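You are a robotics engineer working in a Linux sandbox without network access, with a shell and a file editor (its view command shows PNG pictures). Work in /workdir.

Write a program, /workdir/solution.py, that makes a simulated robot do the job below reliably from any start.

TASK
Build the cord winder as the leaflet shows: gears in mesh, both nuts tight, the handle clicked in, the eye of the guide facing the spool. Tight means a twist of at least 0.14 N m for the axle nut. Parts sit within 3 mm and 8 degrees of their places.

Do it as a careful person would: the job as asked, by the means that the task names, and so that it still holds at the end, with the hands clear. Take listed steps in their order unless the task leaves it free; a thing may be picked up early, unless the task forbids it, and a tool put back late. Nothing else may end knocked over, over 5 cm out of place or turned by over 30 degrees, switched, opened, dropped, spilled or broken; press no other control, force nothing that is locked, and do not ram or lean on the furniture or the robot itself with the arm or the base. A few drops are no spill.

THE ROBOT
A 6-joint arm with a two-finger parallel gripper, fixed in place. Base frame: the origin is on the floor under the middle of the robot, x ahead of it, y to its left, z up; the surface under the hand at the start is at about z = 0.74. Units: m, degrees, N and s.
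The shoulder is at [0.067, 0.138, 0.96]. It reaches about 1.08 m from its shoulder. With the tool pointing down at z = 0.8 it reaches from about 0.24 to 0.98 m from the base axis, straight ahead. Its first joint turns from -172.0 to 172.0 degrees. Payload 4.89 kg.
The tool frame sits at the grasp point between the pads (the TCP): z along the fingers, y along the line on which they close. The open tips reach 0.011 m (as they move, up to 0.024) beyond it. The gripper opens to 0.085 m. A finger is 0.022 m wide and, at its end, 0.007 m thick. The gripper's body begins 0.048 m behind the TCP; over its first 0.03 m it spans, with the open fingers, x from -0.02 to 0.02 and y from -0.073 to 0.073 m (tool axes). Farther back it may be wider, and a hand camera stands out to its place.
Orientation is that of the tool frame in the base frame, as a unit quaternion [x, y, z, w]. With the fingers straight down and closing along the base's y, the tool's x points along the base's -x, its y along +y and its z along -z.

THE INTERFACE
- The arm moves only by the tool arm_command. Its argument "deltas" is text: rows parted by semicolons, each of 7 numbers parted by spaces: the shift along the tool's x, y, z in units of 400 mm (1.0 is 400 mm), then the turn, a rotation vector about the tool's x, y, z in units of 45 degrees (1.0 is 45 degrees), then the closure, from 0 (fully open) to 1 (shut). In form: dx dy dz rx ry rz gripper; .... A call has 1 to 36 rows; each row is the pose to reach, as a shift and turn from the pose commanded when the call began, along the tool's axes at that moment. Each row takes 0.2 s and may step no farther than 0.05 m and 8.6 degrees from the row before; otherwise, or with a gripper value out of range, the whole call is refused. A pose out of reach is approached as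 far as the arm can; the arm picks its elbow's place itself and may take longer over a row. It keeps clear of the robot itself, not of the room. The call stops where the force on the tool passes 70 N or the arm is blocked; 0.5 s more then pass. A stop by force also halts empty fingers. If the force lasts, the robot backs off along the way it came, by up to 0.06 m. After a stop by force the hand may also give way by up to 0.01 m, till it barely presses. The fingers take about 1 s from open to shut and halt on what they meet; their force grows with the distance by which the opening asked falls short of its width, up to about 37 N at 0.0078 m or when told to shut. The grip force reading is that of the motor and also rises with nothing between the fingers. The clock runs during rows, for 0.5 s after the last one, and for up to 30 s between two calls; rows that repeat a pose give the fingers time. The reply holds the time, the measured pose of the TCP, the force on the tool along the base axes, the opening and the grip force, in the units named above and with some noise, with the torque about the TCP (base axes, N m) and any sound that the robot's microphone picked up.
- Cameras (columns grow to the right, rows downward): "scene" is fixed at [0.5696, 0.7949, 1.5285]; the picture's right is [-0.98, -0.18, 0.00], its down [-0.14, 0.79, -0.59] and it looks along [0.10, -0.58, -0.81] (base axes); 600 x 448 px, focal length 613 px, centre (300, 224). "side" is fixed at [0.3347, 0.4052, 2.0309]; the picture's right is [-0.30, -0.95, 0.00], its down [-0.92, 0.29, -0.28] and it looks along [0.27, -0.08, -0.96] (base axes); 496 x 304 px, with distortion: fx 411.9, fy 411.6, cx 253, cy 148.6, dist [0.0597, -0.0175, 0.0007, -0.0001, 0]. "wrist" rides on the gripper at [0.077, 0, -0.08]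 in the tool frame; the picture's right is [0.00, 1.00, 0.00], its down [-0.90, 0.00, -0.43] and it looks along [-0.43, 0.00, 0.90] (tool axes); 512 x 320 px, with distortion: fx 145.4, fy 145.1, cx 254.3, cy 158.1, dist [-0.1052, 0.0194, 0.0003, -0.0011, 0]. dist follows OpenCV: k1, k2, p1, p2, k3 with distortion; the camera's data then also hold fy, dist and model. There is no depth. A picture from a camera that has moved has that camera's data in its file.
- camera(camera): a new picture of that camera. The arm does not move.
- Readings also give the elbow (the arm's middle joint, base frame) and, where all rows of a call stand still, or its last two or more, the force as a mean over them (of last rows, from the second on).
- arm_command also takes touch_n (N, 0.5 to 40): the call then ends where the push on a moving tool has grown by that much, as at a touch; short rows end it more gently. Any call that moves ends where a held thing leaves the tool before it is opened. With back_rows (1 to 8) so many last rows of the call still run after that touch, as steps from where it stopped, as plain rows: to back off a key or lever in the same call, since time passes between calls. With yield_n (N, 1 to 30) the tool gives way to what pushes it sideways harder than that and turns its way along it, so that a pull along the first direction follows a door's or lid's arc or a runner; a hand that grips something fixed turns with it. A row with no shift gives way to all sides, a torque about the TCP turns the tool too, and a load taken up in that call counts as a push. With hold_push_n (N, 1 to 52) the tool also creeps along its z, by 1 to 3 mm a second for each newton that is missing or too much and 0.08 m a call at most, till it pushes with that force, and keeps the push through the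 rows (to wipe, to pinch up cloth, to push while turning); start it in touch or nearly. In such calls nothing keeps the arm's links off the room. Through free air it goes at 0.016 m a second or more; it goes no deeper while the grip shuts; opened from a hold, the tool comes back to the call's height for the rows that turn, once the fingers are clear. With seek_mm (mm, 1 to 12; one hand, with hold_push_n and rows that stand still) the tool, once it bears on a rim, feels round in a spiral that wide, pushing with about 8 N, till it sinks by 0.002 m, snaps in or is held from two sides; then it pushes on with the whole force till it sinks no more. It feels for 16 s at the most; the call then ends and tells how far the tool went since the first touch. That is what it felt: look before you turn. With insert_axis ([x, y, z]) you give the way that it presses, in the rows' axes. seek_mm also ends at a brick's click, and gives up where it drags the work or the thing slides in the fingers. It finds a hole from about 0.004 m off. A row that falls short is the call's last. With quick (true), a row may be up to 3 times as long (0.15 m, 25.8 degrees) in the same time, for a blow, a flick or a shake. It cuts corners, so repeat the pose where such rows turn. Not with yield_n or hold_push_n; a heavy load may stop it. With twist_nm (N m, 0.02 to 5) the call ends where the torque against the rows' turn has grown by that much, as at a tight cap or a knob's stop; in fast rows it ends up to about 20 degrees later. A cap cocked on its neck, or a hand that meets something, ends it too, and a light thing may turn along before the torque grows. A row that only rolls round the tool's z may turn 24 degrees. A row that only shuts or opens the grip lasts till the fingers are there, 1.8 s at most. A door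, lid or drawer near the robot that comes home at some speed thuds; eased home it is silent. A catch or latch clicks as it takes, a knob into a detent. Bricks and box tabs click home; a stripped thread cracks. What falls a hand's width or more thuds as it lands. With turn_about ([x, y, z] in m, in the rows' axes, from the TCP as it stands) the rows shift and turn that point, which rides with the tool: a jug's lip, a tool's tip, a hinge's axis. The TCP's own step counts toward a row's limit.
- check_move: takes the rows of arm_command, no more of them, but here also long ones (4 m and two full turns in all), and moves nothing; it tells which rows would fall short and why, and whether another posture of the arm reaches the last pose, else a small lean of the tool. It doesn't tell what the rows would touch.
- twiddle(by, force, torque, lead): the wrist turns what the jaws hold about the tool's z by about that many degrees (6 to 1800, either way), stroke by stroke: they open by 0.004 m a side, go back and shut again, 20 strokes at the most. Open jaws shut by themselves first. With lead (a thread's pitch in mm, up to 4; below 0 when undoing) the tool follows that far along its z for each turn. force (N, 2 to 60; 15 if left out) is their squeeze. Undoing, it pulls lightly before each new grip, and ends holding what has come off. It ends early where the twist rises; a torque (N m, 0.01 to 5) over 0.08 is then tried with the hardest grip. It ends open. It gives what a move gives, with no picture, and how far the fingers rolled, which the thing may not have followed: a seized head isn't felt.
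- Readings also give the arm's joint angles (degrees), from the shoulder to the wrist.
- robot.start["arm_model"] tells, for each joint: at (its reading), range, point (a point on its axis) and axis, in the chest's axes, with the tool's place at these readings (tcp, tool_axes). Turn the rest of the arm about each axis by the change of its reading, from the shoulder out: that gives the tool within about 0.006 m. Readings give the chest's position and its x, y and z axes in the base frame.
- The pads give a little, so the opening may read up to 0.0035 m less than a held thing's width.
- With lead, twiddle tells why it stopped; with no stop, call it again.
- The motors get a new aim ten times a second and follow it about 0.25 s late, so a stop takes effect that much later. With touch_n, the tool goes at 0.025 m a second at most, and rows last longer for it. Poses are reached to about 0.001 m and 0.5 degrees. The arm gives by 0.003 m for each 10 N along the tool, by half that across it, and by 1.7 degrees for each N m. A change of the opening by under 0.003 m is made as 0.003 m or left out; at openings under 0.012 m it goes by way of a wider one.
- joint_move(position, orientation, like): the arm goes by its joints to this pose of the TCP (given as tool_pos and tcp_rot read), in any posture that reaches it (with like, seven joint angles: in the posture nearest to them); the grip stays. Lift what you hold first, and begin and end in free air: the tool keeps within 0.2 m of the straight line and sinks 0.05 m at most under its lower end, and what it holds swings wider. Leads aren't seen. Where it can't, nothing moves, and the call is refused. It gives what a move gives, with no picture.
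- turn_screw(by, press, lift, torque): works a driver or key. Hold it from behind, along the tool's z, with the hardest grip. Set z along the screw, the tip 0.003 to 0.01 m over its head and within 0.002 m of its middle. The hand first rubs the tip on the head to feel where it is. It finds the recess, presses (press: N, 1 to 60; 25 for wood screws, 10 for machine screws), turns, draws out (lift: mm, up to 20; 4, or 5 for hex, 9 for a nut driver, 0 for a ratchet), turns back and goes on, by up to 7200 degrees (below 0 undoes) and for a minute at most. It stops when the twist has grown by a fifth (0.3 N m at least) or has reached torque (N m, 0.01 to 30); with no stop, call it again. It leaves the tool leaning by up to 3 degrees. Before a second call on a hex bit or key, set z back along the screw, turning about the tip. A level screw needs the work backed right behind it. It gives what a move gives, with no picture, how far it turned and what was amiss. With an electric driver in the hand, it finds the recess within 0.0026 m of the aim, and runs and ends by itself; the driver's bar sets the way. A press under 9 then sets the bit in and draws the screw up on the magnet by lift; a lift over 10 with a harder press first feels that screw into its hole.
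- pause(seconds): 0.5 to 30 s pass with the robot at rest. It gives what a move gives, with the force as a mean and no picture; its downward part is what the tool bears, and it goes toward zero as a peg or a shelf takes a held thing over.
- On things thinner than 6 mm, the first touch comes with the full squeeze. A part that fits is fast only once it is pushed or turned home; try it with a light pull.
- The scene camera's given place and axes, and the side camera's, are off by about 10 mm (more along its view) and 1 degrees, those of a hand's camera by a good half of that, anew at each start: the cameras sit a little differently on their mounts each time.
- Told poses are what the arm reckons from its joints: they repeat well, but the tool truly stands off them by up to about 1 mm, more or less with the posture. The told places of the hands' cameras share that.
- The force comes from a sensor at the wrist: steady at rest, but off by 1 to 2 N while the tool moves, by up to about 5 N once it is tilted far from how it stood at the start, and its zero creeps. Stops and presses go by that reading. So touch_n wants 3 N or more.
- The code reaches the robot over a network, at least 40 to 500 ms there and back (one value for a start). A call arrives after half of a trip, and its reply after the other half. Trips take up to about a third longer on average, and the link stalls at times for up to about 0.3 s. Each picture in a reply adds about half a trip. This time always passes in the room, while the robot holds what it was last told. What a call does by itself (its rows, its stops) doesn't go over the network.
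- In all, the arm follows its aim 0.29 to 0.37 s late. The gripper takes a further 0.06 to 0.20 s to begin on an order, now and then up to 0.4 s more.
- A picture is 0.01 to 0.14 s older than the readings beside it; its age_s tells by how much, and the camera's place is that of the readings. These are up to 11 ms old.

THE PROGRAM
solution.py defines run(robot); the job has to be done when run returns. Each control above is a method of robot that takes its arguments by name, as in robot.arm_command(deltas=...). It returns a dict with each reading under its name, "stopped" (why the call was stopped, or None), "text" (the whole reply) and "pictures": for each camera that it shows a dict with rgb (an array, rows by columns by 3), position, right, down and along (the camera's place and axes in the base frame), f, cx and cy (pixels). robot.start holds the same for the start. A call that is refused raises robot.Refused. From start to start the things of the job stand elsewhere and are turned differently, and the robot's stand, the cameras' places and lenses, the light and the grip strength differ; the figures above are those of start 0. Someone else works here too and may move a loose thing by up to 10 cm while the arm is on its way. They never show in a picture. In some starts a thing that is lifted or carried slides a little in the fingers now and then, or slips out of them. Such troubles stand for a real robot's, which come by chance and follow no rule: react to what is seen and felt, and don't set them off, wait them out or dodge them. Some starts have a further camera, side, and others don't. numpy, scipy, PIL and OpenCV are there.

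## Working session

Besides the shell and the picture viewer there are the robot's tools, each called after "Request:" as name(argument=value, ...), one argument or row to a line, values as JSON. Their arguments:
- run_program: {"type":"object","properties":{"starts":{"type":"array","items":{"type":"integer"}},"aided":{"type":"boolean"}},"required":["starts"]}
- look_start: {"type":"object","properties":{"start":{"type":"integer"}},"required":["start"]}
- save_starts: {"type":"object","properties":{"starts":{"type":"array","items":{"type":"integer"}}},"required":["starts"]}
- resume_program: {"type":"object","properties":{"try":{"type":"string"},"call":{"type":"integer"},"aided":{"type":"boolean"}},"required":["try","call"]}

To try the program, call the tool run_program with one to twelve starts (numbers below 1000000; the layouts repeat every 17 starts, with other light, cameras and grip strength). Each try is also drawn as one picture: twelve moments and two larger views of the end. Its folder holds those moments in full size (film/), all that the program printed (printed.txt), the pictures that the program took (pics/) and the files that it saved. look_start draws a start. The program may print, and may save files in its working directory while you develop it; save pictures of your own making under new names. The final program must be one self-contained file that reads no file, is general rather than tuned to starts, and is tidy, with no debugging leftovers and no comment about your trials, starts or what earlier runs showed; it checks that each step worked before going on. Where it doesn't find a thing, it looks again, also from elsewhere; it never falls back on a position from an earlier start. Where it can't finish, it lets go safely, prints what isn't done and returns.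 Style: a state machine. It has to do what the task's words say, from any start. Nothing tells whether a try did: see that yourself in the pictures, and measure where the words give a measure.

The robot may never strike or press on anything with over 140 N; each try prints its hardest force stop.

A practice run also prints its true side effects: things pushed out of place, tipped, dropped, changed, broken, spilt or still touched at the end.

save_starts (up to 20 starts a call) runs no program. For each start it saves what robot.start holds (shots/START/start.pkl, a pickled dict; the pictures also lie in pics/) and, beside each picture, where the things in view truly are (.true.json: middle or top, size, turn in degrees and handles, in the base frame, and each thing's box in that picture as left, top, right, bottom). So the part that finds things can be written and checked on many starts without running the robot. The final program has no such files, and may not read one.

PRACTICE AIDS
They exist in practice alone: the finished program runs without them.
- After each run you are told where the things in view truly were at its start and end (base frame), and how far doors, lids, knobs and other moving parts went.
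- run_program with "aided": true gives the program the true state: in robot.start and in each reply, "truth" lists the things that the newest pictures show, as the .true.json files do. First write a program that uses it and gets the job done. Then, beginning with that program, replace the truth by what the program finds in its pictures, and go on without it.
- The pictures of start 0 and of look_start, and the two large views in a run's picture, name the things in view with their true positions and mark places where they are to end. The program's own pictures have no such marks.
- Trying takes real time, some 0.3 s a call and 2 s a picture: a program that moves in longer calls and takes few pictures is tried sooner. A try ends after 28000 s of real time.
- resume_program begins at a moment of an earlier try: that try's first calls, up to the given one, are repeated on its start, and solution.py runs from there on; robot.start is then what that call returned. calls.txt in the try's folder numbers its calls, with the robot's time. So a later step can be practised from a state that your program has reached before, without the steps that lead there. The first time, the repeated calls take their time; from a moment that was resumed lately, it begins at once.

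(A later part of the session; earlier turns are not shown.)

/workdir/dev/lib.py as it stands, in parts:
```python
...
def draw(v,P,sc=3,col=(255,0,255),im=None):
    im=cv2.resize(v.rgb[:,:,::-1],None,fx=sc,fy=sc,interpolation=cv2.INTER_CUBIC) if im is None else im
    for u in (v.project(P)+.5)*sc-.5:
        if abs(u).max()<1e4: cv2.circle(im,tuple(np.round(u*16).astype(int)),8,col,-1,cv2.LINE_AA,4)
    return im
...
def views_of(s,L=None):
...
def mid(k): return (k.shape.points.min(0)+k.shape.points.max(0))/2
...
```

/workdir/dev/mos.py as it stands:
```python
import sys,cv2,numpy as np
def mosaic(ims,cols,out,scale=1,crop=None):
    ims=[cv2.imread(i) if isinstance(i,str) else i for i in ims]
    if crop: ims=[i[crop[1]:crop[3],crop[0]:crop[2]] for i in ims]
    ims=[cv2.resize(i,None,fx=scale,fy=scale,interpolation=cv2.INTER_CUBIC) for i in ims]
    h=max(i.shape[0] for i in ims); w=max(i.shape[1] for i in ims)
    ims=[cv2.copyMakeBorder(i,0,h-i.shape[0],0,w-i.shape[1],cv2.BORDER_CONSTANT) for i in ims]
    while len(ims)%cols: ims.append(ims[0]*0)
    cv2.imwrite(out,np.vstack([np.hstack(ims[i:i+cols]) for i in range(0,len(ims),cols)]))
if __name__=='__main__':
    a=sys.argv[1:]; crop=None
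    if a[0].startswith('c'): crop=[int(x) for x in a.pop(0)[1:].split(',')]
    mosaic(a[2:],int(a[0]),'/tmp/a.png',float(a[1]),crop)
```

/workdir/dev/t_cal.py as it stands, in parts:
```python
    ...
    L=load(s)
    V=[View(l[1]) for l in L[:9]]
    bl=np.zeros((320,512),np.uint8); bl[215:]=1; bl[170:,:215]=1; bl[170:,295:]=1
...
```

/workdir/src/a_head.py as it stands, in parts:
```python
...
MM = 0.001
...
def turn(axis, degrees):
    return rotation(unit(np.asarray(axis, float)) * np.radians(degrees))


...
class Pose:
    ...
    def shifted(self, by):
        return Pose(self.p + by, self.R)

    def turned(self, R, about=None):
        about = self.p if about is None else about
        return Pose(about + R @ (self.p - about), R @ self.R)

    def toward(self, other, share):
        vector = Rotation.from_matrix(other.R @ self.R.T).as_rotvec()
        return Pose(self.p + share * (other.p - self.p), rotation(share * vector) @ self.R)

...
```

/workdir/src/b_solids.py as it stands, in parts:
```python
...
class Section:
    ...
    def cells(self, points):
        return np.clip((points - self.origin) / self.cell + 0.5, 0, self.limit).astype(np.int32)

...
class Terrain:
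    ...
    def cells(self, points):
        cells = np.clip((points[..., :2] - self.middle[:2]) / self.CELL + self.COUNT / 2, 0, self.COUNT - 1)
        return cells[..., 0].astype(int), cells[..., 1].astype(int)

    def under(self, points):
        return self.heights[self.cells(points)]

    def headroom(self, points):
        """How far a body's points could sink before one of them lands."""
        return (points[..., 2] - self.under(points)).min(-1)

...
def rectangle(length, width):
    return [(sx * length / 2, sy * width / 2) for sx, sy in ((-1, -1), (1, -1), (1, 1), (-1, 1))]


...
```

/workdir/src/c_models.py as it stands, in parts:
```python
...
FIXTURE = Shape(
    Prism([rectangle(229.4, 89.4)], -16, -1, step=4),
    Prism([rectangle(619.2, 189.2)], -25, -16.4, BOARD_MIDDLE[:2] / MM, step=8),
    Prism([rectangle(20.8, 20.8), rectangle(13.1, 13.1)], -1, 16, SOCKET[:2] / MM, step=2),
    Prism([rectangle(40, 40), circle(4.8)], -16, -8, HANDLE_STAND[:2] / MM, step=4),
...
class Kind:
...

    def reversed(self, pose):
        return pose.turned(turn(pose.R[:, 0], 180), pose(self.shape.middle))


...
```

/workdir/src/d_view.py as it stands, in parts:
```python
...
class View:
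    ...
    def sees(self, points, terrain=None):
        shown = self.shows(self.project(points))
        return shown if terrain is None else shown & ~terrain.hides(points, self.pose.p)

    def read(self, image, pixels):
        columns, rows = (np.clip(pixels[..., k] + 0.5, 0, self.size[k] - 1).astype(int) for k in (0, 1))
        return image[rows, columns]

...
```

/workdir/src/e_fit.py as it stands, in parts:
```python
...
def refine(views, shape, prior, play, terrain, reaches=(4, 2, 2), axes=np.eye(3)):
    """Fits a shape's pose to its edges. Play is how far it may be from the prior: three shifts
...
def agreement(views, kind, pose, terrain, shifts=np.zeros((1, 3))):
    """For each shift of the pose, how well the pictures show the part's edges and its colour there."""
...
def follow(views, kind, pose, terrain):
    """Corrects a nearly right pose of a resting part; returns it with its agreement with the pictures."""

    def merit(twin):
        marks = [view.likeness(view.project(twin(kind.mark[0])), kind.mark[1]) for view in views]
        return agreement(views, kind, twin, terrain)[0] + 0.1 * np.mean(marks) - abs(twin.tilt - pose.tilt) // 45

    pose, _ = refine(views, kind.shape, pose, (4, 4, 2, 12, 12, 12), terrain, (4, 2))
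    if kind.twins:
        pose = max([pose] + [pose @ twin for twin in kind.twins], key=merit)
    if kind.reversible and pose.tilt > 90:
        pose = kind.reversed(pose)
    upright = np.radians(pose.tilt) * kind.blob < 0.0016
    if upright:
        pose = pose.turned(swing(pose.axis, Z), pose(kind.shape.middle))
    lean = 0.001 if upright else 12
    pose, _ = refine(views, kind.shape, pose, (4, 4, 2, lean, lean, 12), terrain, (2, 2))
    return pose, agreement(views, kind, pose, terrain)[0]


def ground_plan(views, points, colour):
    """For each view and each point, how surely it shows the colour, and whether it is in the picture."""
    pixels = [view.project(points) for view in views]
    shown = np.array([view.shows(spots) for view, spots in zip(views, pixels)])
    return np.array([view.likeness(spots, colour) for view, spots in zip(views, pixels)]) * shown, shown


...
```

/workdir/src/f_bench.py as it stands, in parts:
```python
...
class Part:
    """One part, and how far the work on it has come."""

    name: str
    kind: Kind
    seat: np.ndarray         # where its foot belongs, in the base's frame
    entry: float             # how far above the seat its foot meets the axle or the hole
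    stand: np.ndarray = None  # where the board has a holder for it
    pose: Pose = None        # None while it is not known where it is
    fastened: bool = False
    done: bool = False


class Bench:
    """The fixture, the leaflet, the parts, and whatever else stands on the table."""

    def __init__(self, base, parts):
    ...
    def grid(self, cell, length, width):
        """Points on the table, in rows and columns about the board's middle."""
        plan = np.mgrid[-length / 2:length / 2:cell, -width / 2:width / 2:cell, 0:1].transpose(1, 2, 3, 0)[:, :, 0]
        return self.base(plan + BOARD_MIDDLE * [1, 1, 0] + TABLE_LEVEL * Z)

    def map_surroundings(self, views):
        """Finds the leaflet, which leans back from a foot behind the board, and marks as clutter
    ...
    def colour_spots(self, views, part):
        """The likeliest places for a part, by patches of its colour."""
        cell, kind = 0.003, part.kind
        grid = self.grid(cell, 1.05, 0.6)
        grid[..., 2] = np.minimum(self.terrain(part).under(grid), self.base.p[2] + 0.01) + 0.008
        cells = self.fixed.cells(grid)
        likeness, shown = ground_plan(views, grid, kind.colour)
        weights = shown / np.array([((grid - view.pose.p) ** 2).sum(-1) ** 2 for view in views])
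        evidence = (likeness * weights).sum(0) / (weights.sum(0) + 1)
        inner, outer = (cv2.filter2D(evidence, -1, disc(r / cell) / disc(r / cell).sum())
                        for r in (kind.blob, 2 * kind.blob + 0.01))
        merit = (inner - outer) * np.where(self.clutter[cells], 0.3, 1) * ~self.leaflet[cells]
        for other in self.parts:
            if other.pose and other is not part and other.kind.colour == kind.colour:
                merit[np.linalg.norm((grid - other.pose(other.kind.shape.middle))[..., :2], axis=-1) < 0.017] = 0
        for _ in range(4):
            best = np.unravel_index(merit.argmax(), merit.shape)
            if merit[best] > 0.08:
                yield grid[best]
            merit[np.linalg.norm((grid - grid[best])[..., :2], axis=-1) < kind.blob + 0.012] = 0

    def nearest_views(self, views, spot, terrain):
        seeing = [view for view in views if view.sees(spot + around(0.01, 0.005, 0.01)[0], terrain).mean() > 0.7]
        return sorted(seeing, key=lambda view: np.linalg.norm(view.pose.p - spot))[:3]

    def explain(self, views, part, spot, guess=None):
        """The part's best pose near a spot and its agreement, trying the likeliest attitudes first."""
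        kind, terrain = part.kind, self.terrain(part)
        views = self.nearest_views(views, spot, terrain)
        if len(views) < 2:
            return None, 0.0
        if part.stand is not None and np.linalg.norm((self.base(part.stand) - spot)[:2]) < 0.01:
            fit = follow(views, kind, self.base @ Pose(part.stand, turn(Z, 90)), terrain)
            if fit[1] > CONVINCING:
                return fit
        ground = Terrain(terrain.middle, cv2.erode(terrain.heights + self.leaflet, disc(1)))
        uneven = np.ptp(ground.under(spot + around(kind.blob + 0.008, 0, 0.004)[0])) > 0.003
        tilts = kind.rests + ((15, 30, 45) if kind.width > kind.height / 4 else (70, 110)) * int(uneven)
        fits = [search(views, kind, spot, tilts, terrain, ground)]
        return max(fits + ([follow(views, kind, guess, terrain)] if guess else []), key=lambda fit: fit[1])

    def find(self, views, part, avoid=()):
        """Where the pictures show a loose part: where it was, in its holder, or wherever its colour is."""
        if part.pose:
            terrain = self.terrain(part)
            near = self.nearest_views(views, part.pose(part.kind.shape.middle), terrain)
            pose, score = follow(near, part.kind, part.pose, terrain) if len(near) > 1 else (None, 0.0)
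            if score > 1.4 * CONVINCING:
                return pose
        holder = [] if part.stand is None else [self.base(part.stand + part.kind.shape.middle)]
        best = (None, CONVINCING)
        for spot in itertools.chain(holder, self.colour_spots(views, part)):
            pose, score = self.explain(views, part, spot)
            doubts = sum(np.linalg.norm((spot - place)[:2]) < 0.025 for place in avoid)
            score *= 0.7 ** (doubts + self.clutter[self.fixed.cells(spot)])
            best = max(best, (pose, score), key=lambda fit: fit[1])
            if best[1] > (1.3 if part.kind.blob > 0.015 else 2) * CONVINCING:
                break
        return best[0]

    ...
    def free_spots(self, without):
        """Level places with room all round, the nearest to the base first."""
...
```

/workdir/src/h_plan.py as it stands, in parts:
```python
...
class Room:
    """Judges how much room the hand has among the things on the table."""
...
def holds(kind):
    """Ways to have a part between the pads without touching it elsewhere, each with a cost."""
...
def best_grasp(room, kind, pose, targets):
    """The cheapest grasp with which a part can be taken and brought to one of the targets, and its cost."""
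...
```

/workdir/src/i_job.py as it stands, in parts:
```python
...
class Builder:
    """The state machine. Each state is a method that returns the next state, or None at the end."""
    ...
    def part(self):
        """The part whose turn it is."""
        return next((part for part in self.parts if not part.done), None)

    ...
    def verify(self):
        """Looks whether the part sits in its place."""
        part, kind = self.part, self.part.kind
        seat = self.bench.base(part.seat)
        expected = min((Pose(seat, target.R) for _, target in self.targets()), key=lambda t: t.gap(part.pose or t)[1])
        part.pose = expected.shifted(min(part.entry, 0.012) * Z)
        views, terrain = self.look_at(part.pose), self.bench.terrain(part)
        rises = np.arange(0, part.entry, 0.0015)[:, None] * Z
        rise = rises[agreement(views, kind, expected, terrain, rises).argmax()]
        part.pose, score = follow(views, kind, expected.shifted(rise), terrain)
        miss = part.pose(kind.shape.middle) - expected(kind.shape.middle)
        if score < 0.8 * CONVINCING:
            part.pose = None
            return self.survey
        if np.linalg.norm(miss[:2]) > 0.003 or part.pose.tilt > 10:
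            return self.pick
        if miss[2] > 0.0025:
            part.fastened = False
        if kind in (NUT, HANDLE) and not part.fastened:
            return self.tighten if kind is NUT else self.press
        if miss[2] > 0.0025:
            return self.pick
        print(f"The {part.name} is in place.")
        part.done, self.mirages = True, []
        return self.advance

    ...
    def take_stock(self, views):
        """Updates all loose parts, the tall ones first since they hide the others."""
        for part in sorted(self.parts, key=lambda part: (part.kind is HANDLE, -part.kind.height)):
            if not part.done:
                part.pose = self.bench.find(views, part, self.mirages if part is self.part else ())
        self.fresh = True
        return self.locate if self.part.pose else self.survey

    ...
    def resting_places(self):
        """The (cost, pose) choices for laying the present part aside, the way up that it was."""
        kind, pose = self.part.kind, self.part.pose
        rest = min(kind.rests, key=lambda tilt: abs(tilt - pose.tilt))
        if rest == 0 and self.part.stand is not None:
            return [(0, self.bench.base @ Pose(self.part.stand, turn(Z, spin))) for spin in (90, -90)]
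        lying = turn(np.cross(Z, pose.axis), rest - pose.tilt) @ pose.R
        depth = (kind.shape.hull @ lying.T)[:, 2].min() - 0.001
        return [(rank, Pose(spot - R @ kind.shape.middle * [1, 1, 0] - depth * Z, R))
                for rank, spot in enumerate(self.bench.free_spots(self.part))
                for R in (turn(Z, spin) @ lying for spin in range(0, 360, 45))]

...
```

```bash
        self.arm.move(self.arm.pose @ Pose(-0.04 * Z), stride=0.015)

    def withdraw(self):
        """Lays down whatever is held, and lifts the hand clear."""
        try:
            if self.grasp:
                self.set_down()
        except (Dropped, Stuck, self.robot.Refused):
            self.arm.grip(FULL_OPENING)
        self.arm.move(self.arm.pose.shifted(0.06 * Z))


def run(robot):
    cv2.setNumThreads(1)
    Builder(robot).run()
E
python3 - <<'E'
s=open('src/h_plan.py').read()
s+='''def choose_grasp(room, kind, pose, targets):
    """The part's pose, end for end if that serves better, and the best grasp on it or None."""
    poses = [pose, kind.reversed(pose)] if kind.reversible and pose.tilt > 60 else [pose]
    pose, (_, grasp) = min(((way, best_grasp(room, kind, way, targets)) for way in poses), key=lambda o: o[1][0])
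    return pose, grasp


def survey_poses(base, attempt=0):
    """Poses from which the camera covers the board and the table round it; they differ by attempt."""
    if attempt == 0:
        stations = [(-0.25, 0.07, 0.18, 0), (0, 0.09, 0.17, 0), (0.25, 0.07, 0.18, 0)]
    elif attempt % 2:
        stations = [(-0.33, 0.05, 0.18, -20), (-0.15, 0.1, 0.16, 20), (0, 0.02, 0.2, 0), (0.15, 0.1, 0.16, -20),
                    (0.33, 0.05, 0.18, 20)]
    else:
        stations = [(x, 0.08, 0.2, -70) for x in (0.3, 0.1, -0.1, -0.3)] + [(x, -0.08, 0.22, 0) for x in (-0.3, 0, 0.3)]
    return [base @ Pose(place, turn(Z, 90 + yaw) @ DOWN) for *place, yaw in stations]


def calibration_poses(base):
    """Poses that show the base with the hand turned and tilted, which brings out the camera's mount."""
    frame = base @ Pose(R=turn(Z, 90))
    turned = [frame @ Pose(turn(Z, yaw) @ [0.06, 0, 0.115], turn(Z, yaw) @ DOWN) for yaw in (-90, 0, 90)]
    tilted = [frame @ Pose([0.06, -0.07 * side, 0.125], turn(X, 35 * side) @ DOWN) for side in (1, -1)]
    return [tilted[0], *turned, tilted[1]]


'''
open('src/h_plan.py','w').write(s)
s=open('src/d_view.py').read()
i=s.index('    def __init__'); j=s.index('    def project')
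s=s[:i]+'''    def __init__(self, picture, tool, opening, mount, cast):
        self.picture, self.tool, self.opening, self.cast, self.masks = picture, tool, opening, cast, {}
        self.smooth = cv2.GaussianBlur(np.asarray(picture["rgb"], np.float32), (0, 0), 0.7)
        axes = np.column_stack([picture["right"], picture["down"], picture["along"]])
        self.told = Pose(picture["position"], Rotation.from_matrix(axes).as_matrix())
        self.pose = self.told @ mount
        self.focal = np.array([picture["f"], picture.get("fy", picture["f"])])
        self.centre = np.array([picture["cx"], picture["cy"]]) - 0.5
        self.dist = np.array(picture.get("dist", np.zeros(5)), float)
        self.size = np.array(self.smooth.shape[1::-1])
        self.blocked = np.zeros(self.smooth.shape[:2], np.uint8)  # the pixels behind the fingers
        for box in finger_boxes(opening):
            outline = cv2.convexHull(self.project(tool(box_skin(box, 0.012))).round().astype(np.int32))
            cv2.polylines(cv2.fillConvexPoly(self.blocked, outline, 1), [outline], True, 1, 2)

'''+s[j:]
open('src/d_view.py','w').write(s)
s=open('src/i_job.py').read()
s=s.replace("""        self.parts = [
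""","""        self.surveys, self.fresh = 0, False
        self.parts = [
""")
open('src/i_job.py','w').write(s)
s=open('dev/lib.py').read()
s=s.replace("v=View(l[1],m); v.name=l[0]; v.truth=l[3]; v.tool=tool_of(l)\n        for b in finger_boxes(l[2]['gripper_width']): v.block(v.tool(box_skin(b,.01)))","v=View(l[1],tool_of(l),l[2]['gripper_width'],m,np.zeros(3)); v.name=l[0]; v.truth=l[3]; v.rgb=np.asarray(l[1]['rgb'],np.uint8)")
open('dev/lib.py','w').write(s)
E
sed -i 's/^import functools$/import collections\nimport functools/' src/a_head.py
cat > dev/t_plan.py <<'E'
from lib import *
import time
class Fake:
    def pause(s,seconds): return dict(tool_pos=[.6,.1,1.],tcp_rot=[0,1,0,0],gripper_width=.085)
for s in [int(a) for a in sys.argv[1:]]:
    V,b,m=views_of(s); J=Builder(Fake()); J.bench=Bench(b,J.parts); J.bench.map_surroundings(V[:9]); t0=time.process_time(); J.take_stock(V[:9]); out='%d stock %.0fs'%(s,time.process_time()-t0)
    TT={(t['name'],tuple(t['centre'])):t for v in V for t in v.truth}
    for p in J.parts:
        t0=time.process_time()
        if not p.pose: print('NOT FOUND',p.name); p.done=True; continue
        p.pose,q=J.bench.explain(V[9:],p,p.pose(p.kind.shape.middle),p.pose); c=p.pose(mid(p.kind)); e=min(np.linalg.norm(t['centre']-c) for t in TT.values() if KD.get(t['name']) is p.kind)*1e3
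        room=Room(J.bench,p); vp=room.viewpoints(p.pose(p.kind.shape.middle),p.pose(p.kind.shape.hull)[:,2].max(),J.arm.pose); tg=J.targets(); cost,g=best_grasp(room,p.kind,p.pose,tg); tag=''
        if not g: tg=J.resting_places(); cost,g=best_grasp(room,p.kind,p.pose,tg); tag='REST '
        if e>3.5 or q<.4: tag+='e%.0f q%.2f '%(e,q)
        if g:
            t=best_target(room,g,tg)[1]; a=p.pose@g.tool; z=t@g.tool
            out+=' | %s %s%.1f'%(p.name[:2],tag,cost)+(' t%d%s>%d%s'%(180-a.tilt,'ud'[int(a.R[2,0]<0)],180-z.tilt,'ud'[int(z.R[2,0]<0)]) if min(a.tilt,z.tilt)<179 else '')
        else: out+=' | %s NONE'%p.name
        dt=time.process_time()-t0; out+=' %.0fs'%dt if dt>2 else ''
        p.pose=Pose(b(p.seat),J.targets()[0][1].R); p.done=True
    print(out)
E
cd dev; export OMP_NUM_THREADS=1 OPENBLAS_NUM_THREADS=1; python3 t_plan.py 34 35 36 37 38 39 40 41 > /tmp/o1 2>&1 & python3 t_plan.py 42 43 44 45 46 47 48 49 50 2>&1 | tail -20; wait; tail -12 /tmp/o1
```

```text
Traceback (most recent call last):
  File "/workdir/dev/t_plan.py", line 11, in <module>
    p.pose,q=J.bench.explain(V[9:],p,p.pose(p.kind.shape.middle),p.pose); c=p.pose(mid(p.kind)); e=min(np.linalg.norm(t['centre']-c) for t in TT.values() if KD.get(t['name']) is p.kind)*1e3
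                                                                            ~~~~~~^^^^^^^^^^^^^
TypeError: 'NoneType' object is not callable
34 stock 13s | la 1.6 3s | sm 1.4 3s | sp 1.1 | nu 2.7 | nu 2.0 | ha 6.1 t49u>40d | gu e1 q0.39 0.5
35 stock 12s | la 1.5 | sm 1.4 2s | sp 1.1 | nu 4.6 t23u>0u | nu 4.3 t28d>0u | ha e24 q0.02 11.7 t34d>55u | gu 0.5
36 stock 12s | la 1.7 3s | sm 1.4 3s | sp 1.1 | nu 2.7 | nu 2.7 | ha 6.3 t48u>40d | gu 0.5
37 stock 10s | la 1.6 | sm 1.4 2s | sp 1.1 | nu 2.7 | nu 2.0 | ha 6.3 t38d>50u | gu 0.5
38 stock 12s | la 1.5 | sm 1.4 2s | sp 1.1 | nu 5.4 t5u>35d | nu 2.7 | handle NONE 3s | gu 0.5
39 stock 15s | la 1.5 | sm 1.4 | sp 1.1 | nu 2.7 | nu 2.7 | ha 6.0 t47u>40d | gu 0.5
40 stock 13s | la 1.6 3s | sm 1.4 | sp 1.1 | nu 2.0 | nu 2.7 | ha 8.0 t34u>55d | gu e1 q0.39 0.5
41 stock 15s | la 1.6 | sm 1.4 2s | sp 1.1 | nu 2.7 | nu 2.7 | ha REST 7.3 2s | gu 0.5
```

```bash
cd /workdir/dev; export OMP_NUM_THREADS=1 OPENBLAS_NUM_THREADS=1; sed -i 's/J.bench.explain(V\[9:\],p/J.bench.explain(V[1:],p/' t_plan.py; python3 t_plan.py 42 43 44 45 46 47 48 49 50 > /tmp/o1 2>&1 &
cat > v1.py <<'E'
from lib import *
class Fake:
    def pause(s,seconds): return dict(tool_pos=[.6,.1,1.],tcp_rot=[0,1,0,0],gripper_width=.085)
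V,b,m=views_of(38); J=Builder(Fake()); J.bench=B=Bench(b,J.parts); B.map_surroundings(V[:9]); p=J.parts[5]
for q in J.parts[:5]: q.done=True
p.pose,q=B.explain(V,p,np.array([.825,.306,.749])); c=p.pose(mid(HANDLE)); print(c,p.pose.axis,q,B.fixed.middle)
print([int((B.fixed.under(c+[d*MM,0,0])-B.fixed.middle[2])*1e3) for d in range(-4,24,2)])
print([(round(h[0],1)) for h in holds(HANDLE) if h[3]>.03])
ims=[]
for v in B.nearest_views(V,c,None)[:2]+[V[5],V[7]]:
    g=B.grid(.01,.9,.6); g[...,2]=B.fixed.under(g); g=g[B.leaflet[B.fixed.cells(g)]]; ims.append(draw(v,g[v.sees(g)],2))
mosaic(ims,2,'/tmp/a.png',.8)
E
python3 v1.py; wait; cat /tmp/o1
```

```text
[0.83 0.31 0.75] [ 0.22 -0.97  0.02] 0.5988149490876542 [0.65 0.2  0.74]
[0, 0, 0, 0, 0, 0, 0, 0, 0, 2, 5, 10, 13, 18]
[5.1, 5.5, 5.8, 5.8, 6.0, 6.4, 6.4, 6.7, 7.2, 7.2, 7.4, 8.1, 8.1, 5.1, 5.5, 5.8, 5.8, 6.0, 6.4, 6.4, 6.7, 7.2, 7.2, 7.4, 8.1, 8.1]
Traceback (most recent call last):
  File "/workdir/dev/t_plan.py", line 11, in <module>
    p.pose,q=J.bench.explain(V[1:],p,p.pose(p.kind.shape.middle),p.pose); c=p.pose(mid(p.kind)); e=min(np.linalg.norm(t['centre']-c) for t in TT.values() if KD.get(t['name']) is p.kind)*1e3
                                                                            ~~~~~~^^^^^^^^^^^^^
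TypeError: 'NoneType' object is not callable
```

View /tmp/a.png

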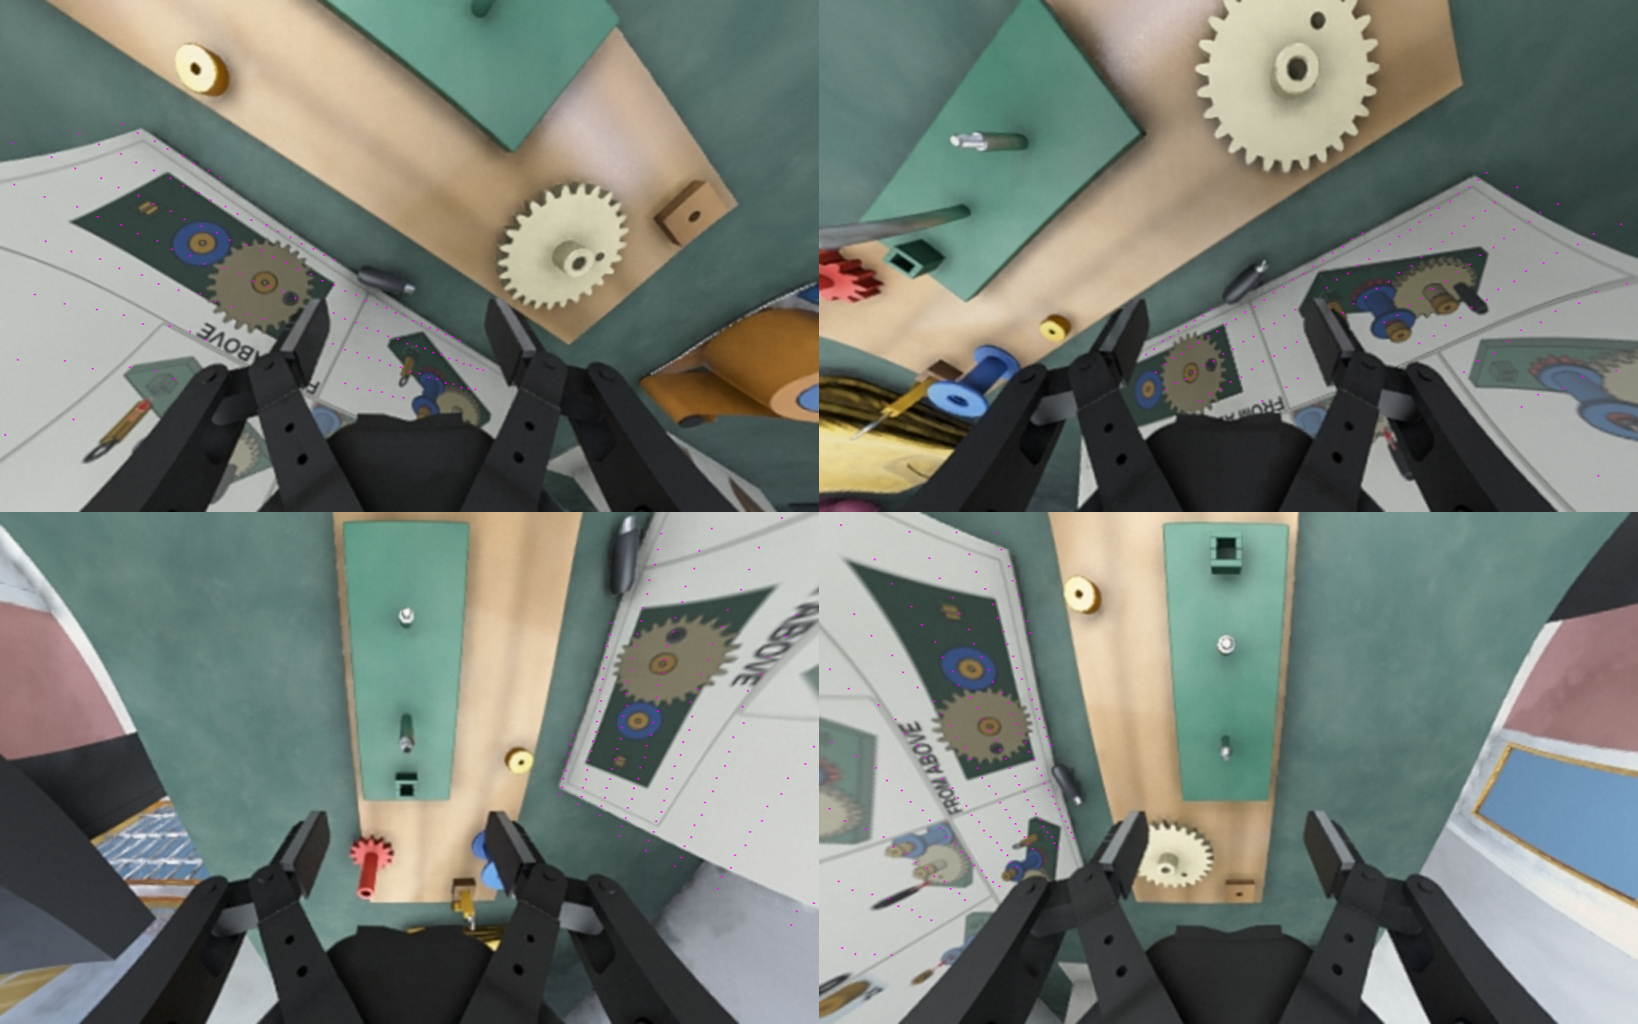

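```bash
cd /workdir/dev; export OMP_NUM_THREADS=1 OPENBLAS_NUM_THREADS=1; cat > v1.py <<'E'
from lib import *
class Fake:
    def pause(s,seconds): return dict(tool_pos=[.6,.1,1.],tcp_rot=[0,1,0,0],gripper_width=.085)
for s in (38,42):
    V,b,m=views_of(s); J=Builder(Fake()); J.bench=B=Bench(b,J.parts); B.map_surroundings(V[:9]); J.take_stock(V[:9])
    for p in J.parts: print(p.name,p.pose and ((p.pose(mid(p.kind))-b.p)*1e3,round(p.pose.tilt)))
    if s==38:
        p=J.parts[5]
        for q in J.parts[:5]: q.done=True
        p.pose,q=B.explain(V,p,np.array([.825,.306,.749])); room=Room(B,p); print(best_grasp(room,HANDLE,p.pose,J.resting_places())[0],[(x-b.p)*1e3 for x in B.free_spots(p)])
E
python3 v1.py
```

```text
large gear (array([ 69.89, 205.44,  -2.3 ]), 0)
small gear (array([ -42.86, -200.8 ,   14.77]), 0)
spool (array([ 109.14, -190.69,    7.43]), 0)
nut on the short axle (array([  80.2 , -314.61,  -10.99]), 34)
nut on the long axle (array([115.96, -73.27, -11.65]), 0)
handle (array([178.65, 105.02, -18.16]), 86)
guide (array([  79.62, -267.74,   17.  ]), 0)
inf [array([-118.  ,    1.94,  -25.  ]), array([-117.97,  -58.06,  -25.  ]), array([-118.04,   65.94,  -25.  ]), array([-117.94, -118.06,  -25.  ])]
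large gear (array([ 73.08, 247.93,  -2.47]), 0)
small gear (array([ 94.88, -91.96,  14.81]), 0)
spool (array([  62.81, -205.92,    7.11]), 0)
nut on the short axle (array([-29.77, 175.2 , -11.18]), 0)
nut on the long axle (array([-30.06, 173.68,  -7.54]), 0)
handle (array([-14.31, 234.27,  -8.66]), 88)
guide (array([  79.63, -269.65,   15.7 ]), 0)
```

```bash
cd /workdir; python3 - <<'E'
s=open('src/c_models.py').read()
s=s.replace("rectangle(229.4, 89.4)], -16, -1,","rectangle(229.4, 89.4)], -16, -0.4,").replace("-25, -16.4,","-25, -16,").replace("rectangle(13.1, 13.1)], -1, 16","rectangle(13.1, 13.1)], -0.4, 16")
open('src/c_models.py','w').write(s)
s=open('src/e_fit.py').read()
i=s.index('    upright = np.radians'); j=s.index('def ground_plan')
s=s[:i]+'''    rest = kind.nearest_rest(pose)
    at_rest = np.radians(abs(pose.tilt - rest)) * kind.blob < 0.0016
    if at_rest:
        pose = pose.tilted_to(rest, kind.shape.middle)
    lean = 0.001 if at_rest else 12
    pose, _ = refine(views, kind.shape, pose, (4, 4, 2, lean, lean, 12), terrain, (2, 2))
    return pose, agreement(views, kind, pose, terrain)[0]


'''+s[j:]
open('src/e_fit.py','w').write(s)
s=open('src/a_head.py').read()
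s=s.replace('''    def toward(''','''    def tilted_to(self, tilt, own_pivot):
        """The pose with its axis at this angle from the vertical."""
        return self.turned(turn(np.cross(Z, self.axis), tilt - self.tilt), self(own_pivot))

    def toward(''')
open('src/a_head.py','w').write(s)
s=open('src/c_models.py').read()
s=s.replace('''    def reversed(''','''    def nearest_rest(self, pose):
        return min(self.rests, key=lambda tilt: abs(tilt - pose.tilt))

    def reversed(''')
open('src/c_models.py','w').write(s)
s=open('src/i_job.py').read()
s=s.replace("rest = min(kind.rests, key=lambda tilt: abs(tilt - pose.tilt))","rest = kind.nearest_rest(pose)").replace("turn(np.cross(Z, pose.axis), rest - pose.tilt) @ pose.R","pose.tilted_to(rest, kind.shape.middle).R")
open('src/i_job.py','w').write(s)
s=open('src/f_bench.py').read()
s=s.replace('''        for other in self.parts:
            if other.pose and other is not part and other.kind.colour == kind.colour:
                merit[np.linalg.norm((grid - other.pose(other.kind.shape.middle))[..., :2], axis=-1) < 0.017] = 0
''','')
s=s.replace('''        inner, outer =''','''        for other in self.parts:
            if other.pose and other is not part and other.kind.colour == kind.colour:
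                evidence[np.linalg.norm((grid - other.middle)[..., :2], axis=-1) < 0.02] = 0
        inner, outer =''')
s=s.replace('''        return max(fits + ([follow(views, kind, guess, terrain)] if guess else []), key=lambda fit: fit[1])
''','''        pose, score = max(fits + ([follow(views, kind, guess, terrain)] if guess else []), key=lambda fit: fit[1])
        if any(other.pose and other is not part and other.kind.colour == kind.colour
               and np.linalg.norm(other.middle - pose(kind.shape.middle)) < 0.012 for other in self.parts):
            return None, 0.0
        return pose.shifted(np.clip(-ground.headroom(pose(kind.shape.hull)), 0, 0.002) * Z), score
''')
s=s.replace('''    done: bool = False
''','''    done: bool = False

    @property
    def middle(self):
        return self.pose(self.kind.shape.middle)
''').replace("part.pose(part.kind.shape.middle)","part.middle")
open('src/f_bench.py','w').write(s)
s=open('src/i_job.py').read().replace("part.pose(part.kind.shape.middle)","part.middle").replace("part.pose(kind.shape.middle)","part.middle")
open('src/i_job.py','w').write(s)
E
cd dev; export OMP_NUM_THREADS=1 OPENBLAS_NUM_THREADS=1; sed -i 's/V=\[View(l\[1\]) for l in L\[:9\]\]/V=[View(l[1],tool_of(l),.085,Pose(),np.zeros(3)) for l in L[:9]]/; /bl=np.zeros/d; /v.blocked=bl/d' t_cal.py; python3 t_cal.py | awk -F'[][]' '{print $4,$5}' | tr '\n' ';'; echo; python3 t_plan.py 38 39 40 41 42 43 > /tmp/o1 2>&1 & python3 t_plan.py 44 45 46 47 48 49 50 2>&1 | tail -20; wait; tail -12 /tmp/o1
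```

```text
 0.22 -0.89  0.57  -90.10 e 0.49 ;0.13 0.54 1.25  -90.03 e 0.59 ; 0.55 -0.86  1.97  -89.99 e 0.57 ; 0.43 -0.41  1.34  -89.97 e 0.58 ;0.74 0.25 1.09  -89.97 e 0.58 ; 0.25 -0.43  0.65  -89.98 e 0.43 ;-0.1  -0.29  1.19  -90.03 e 0.57 ; 0.61 -0.32  0.53  -90.06 e 0.56 ; 0.03 -0.88  0.89  -90.03 e 0.53 ;-0.16 -0.45  1.    -90.02 e 0.55 ; 0.54 -0.05  0.97  -90.03 e 0.55 ;0.35 0.43 0.26  -89.92 e 0.57 ;-0.76  1.05  1.95  -89.93 e 0.52 ; 1.47 -0.03  0.72  -90.02 e 0.58 ; 0.45 -0.6   0.4   -90.01 e 0.55 ; 0.26 -0.23  1.04  -90.04 e 0.58 ; 0.51 -0.65  1.35  -90.00 e 0.59 ;
44 stock 18s | la 1.6 3s | sm 1.4 3s | sp 1.1 | nu 7.1 t17d>25d 3s | nu e414 q0.49 11.1 t49u>40d | ha REST 5.3 3s | gu 0.5
45 stock 15s | la 1.5 3s | sm 1.4 | sp 1.1 | nu 2.7 | nu 2.0 | ha 6.1 t40u>50d | gu 0.5
46 stock 14s | la 1.5 3s | sm 1.4 3s | sp 1.1 | nu 5.0 t31d>0u | nu 2.7 | ha 9.7 t34u>55d 2s | gu 0.5
47 stock 12s | la 1.7 3s | sm 1.4 3s | sp 1.1 | nu 2.7 | nu 2.7 | ha 8.5 t34u>55d | gu 0.5
48 stock 13s | la 1.7 3s | sm 1.5 t18d>0u 3s | sp 1.1 | nu 5.4 t5u>35d | nu 2.7 | ha 1.2 | gu e1 q0.39 0.5
49 stock 16s | la 1.7 3s | sm 1.4 3s | sp 1.1 | nu 5.6 t4u>45d | nu e513 q0.42 10.7 t34d>55u | ha 6.1 t39d>50u | gu 0.5
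50 stock 16s | la 1.6 2s | sm 1.4 2s | sp 1.1 | nu 2.0 | nu 3.8 t30u>0u | ha 6.0 t34d>55u | gu 0.5
38 stock 16s | la 1.5 | sm 1.4 3s | sp 1.1 | nu 5.5 t0u>40d | nu 2.7 | handle NONE 3s | gu 0.5
39 stock 18s | la 1.5 | sm 1.4 | sp 1.1 | nu 2.7 | nu 2.7 | ha 6.0 t44u>45d | gu 0.5
40 stock 14s | la 1.6 3s | sm 1.4 | sp 1.1 | nu 2.0 | nu 2.7 | ha e4 q0.75 8.0 t35u>55d | gu e1 q0.39 0.5
41 stock 14s | la 1.6 | sm 1.4 3s | sp 1.1 | nu 2.7 | nu 2.7 | ha REST 7.4 2s | gu 0.5
42 stock 14s | la 1.5 | sm 1.4 | sp 1.1 | nu 2.7 | nu 2.7 | ha REST 9.5 t30u>30u 3s | gu 0.5
43 stock 18s | la 1.5 3s | sm 1.5 t15u>0u 3s | sp 1.1 | nu 2.7 | nu 2.7 | ha 7.1 t49u>40d | gu 0.5
```

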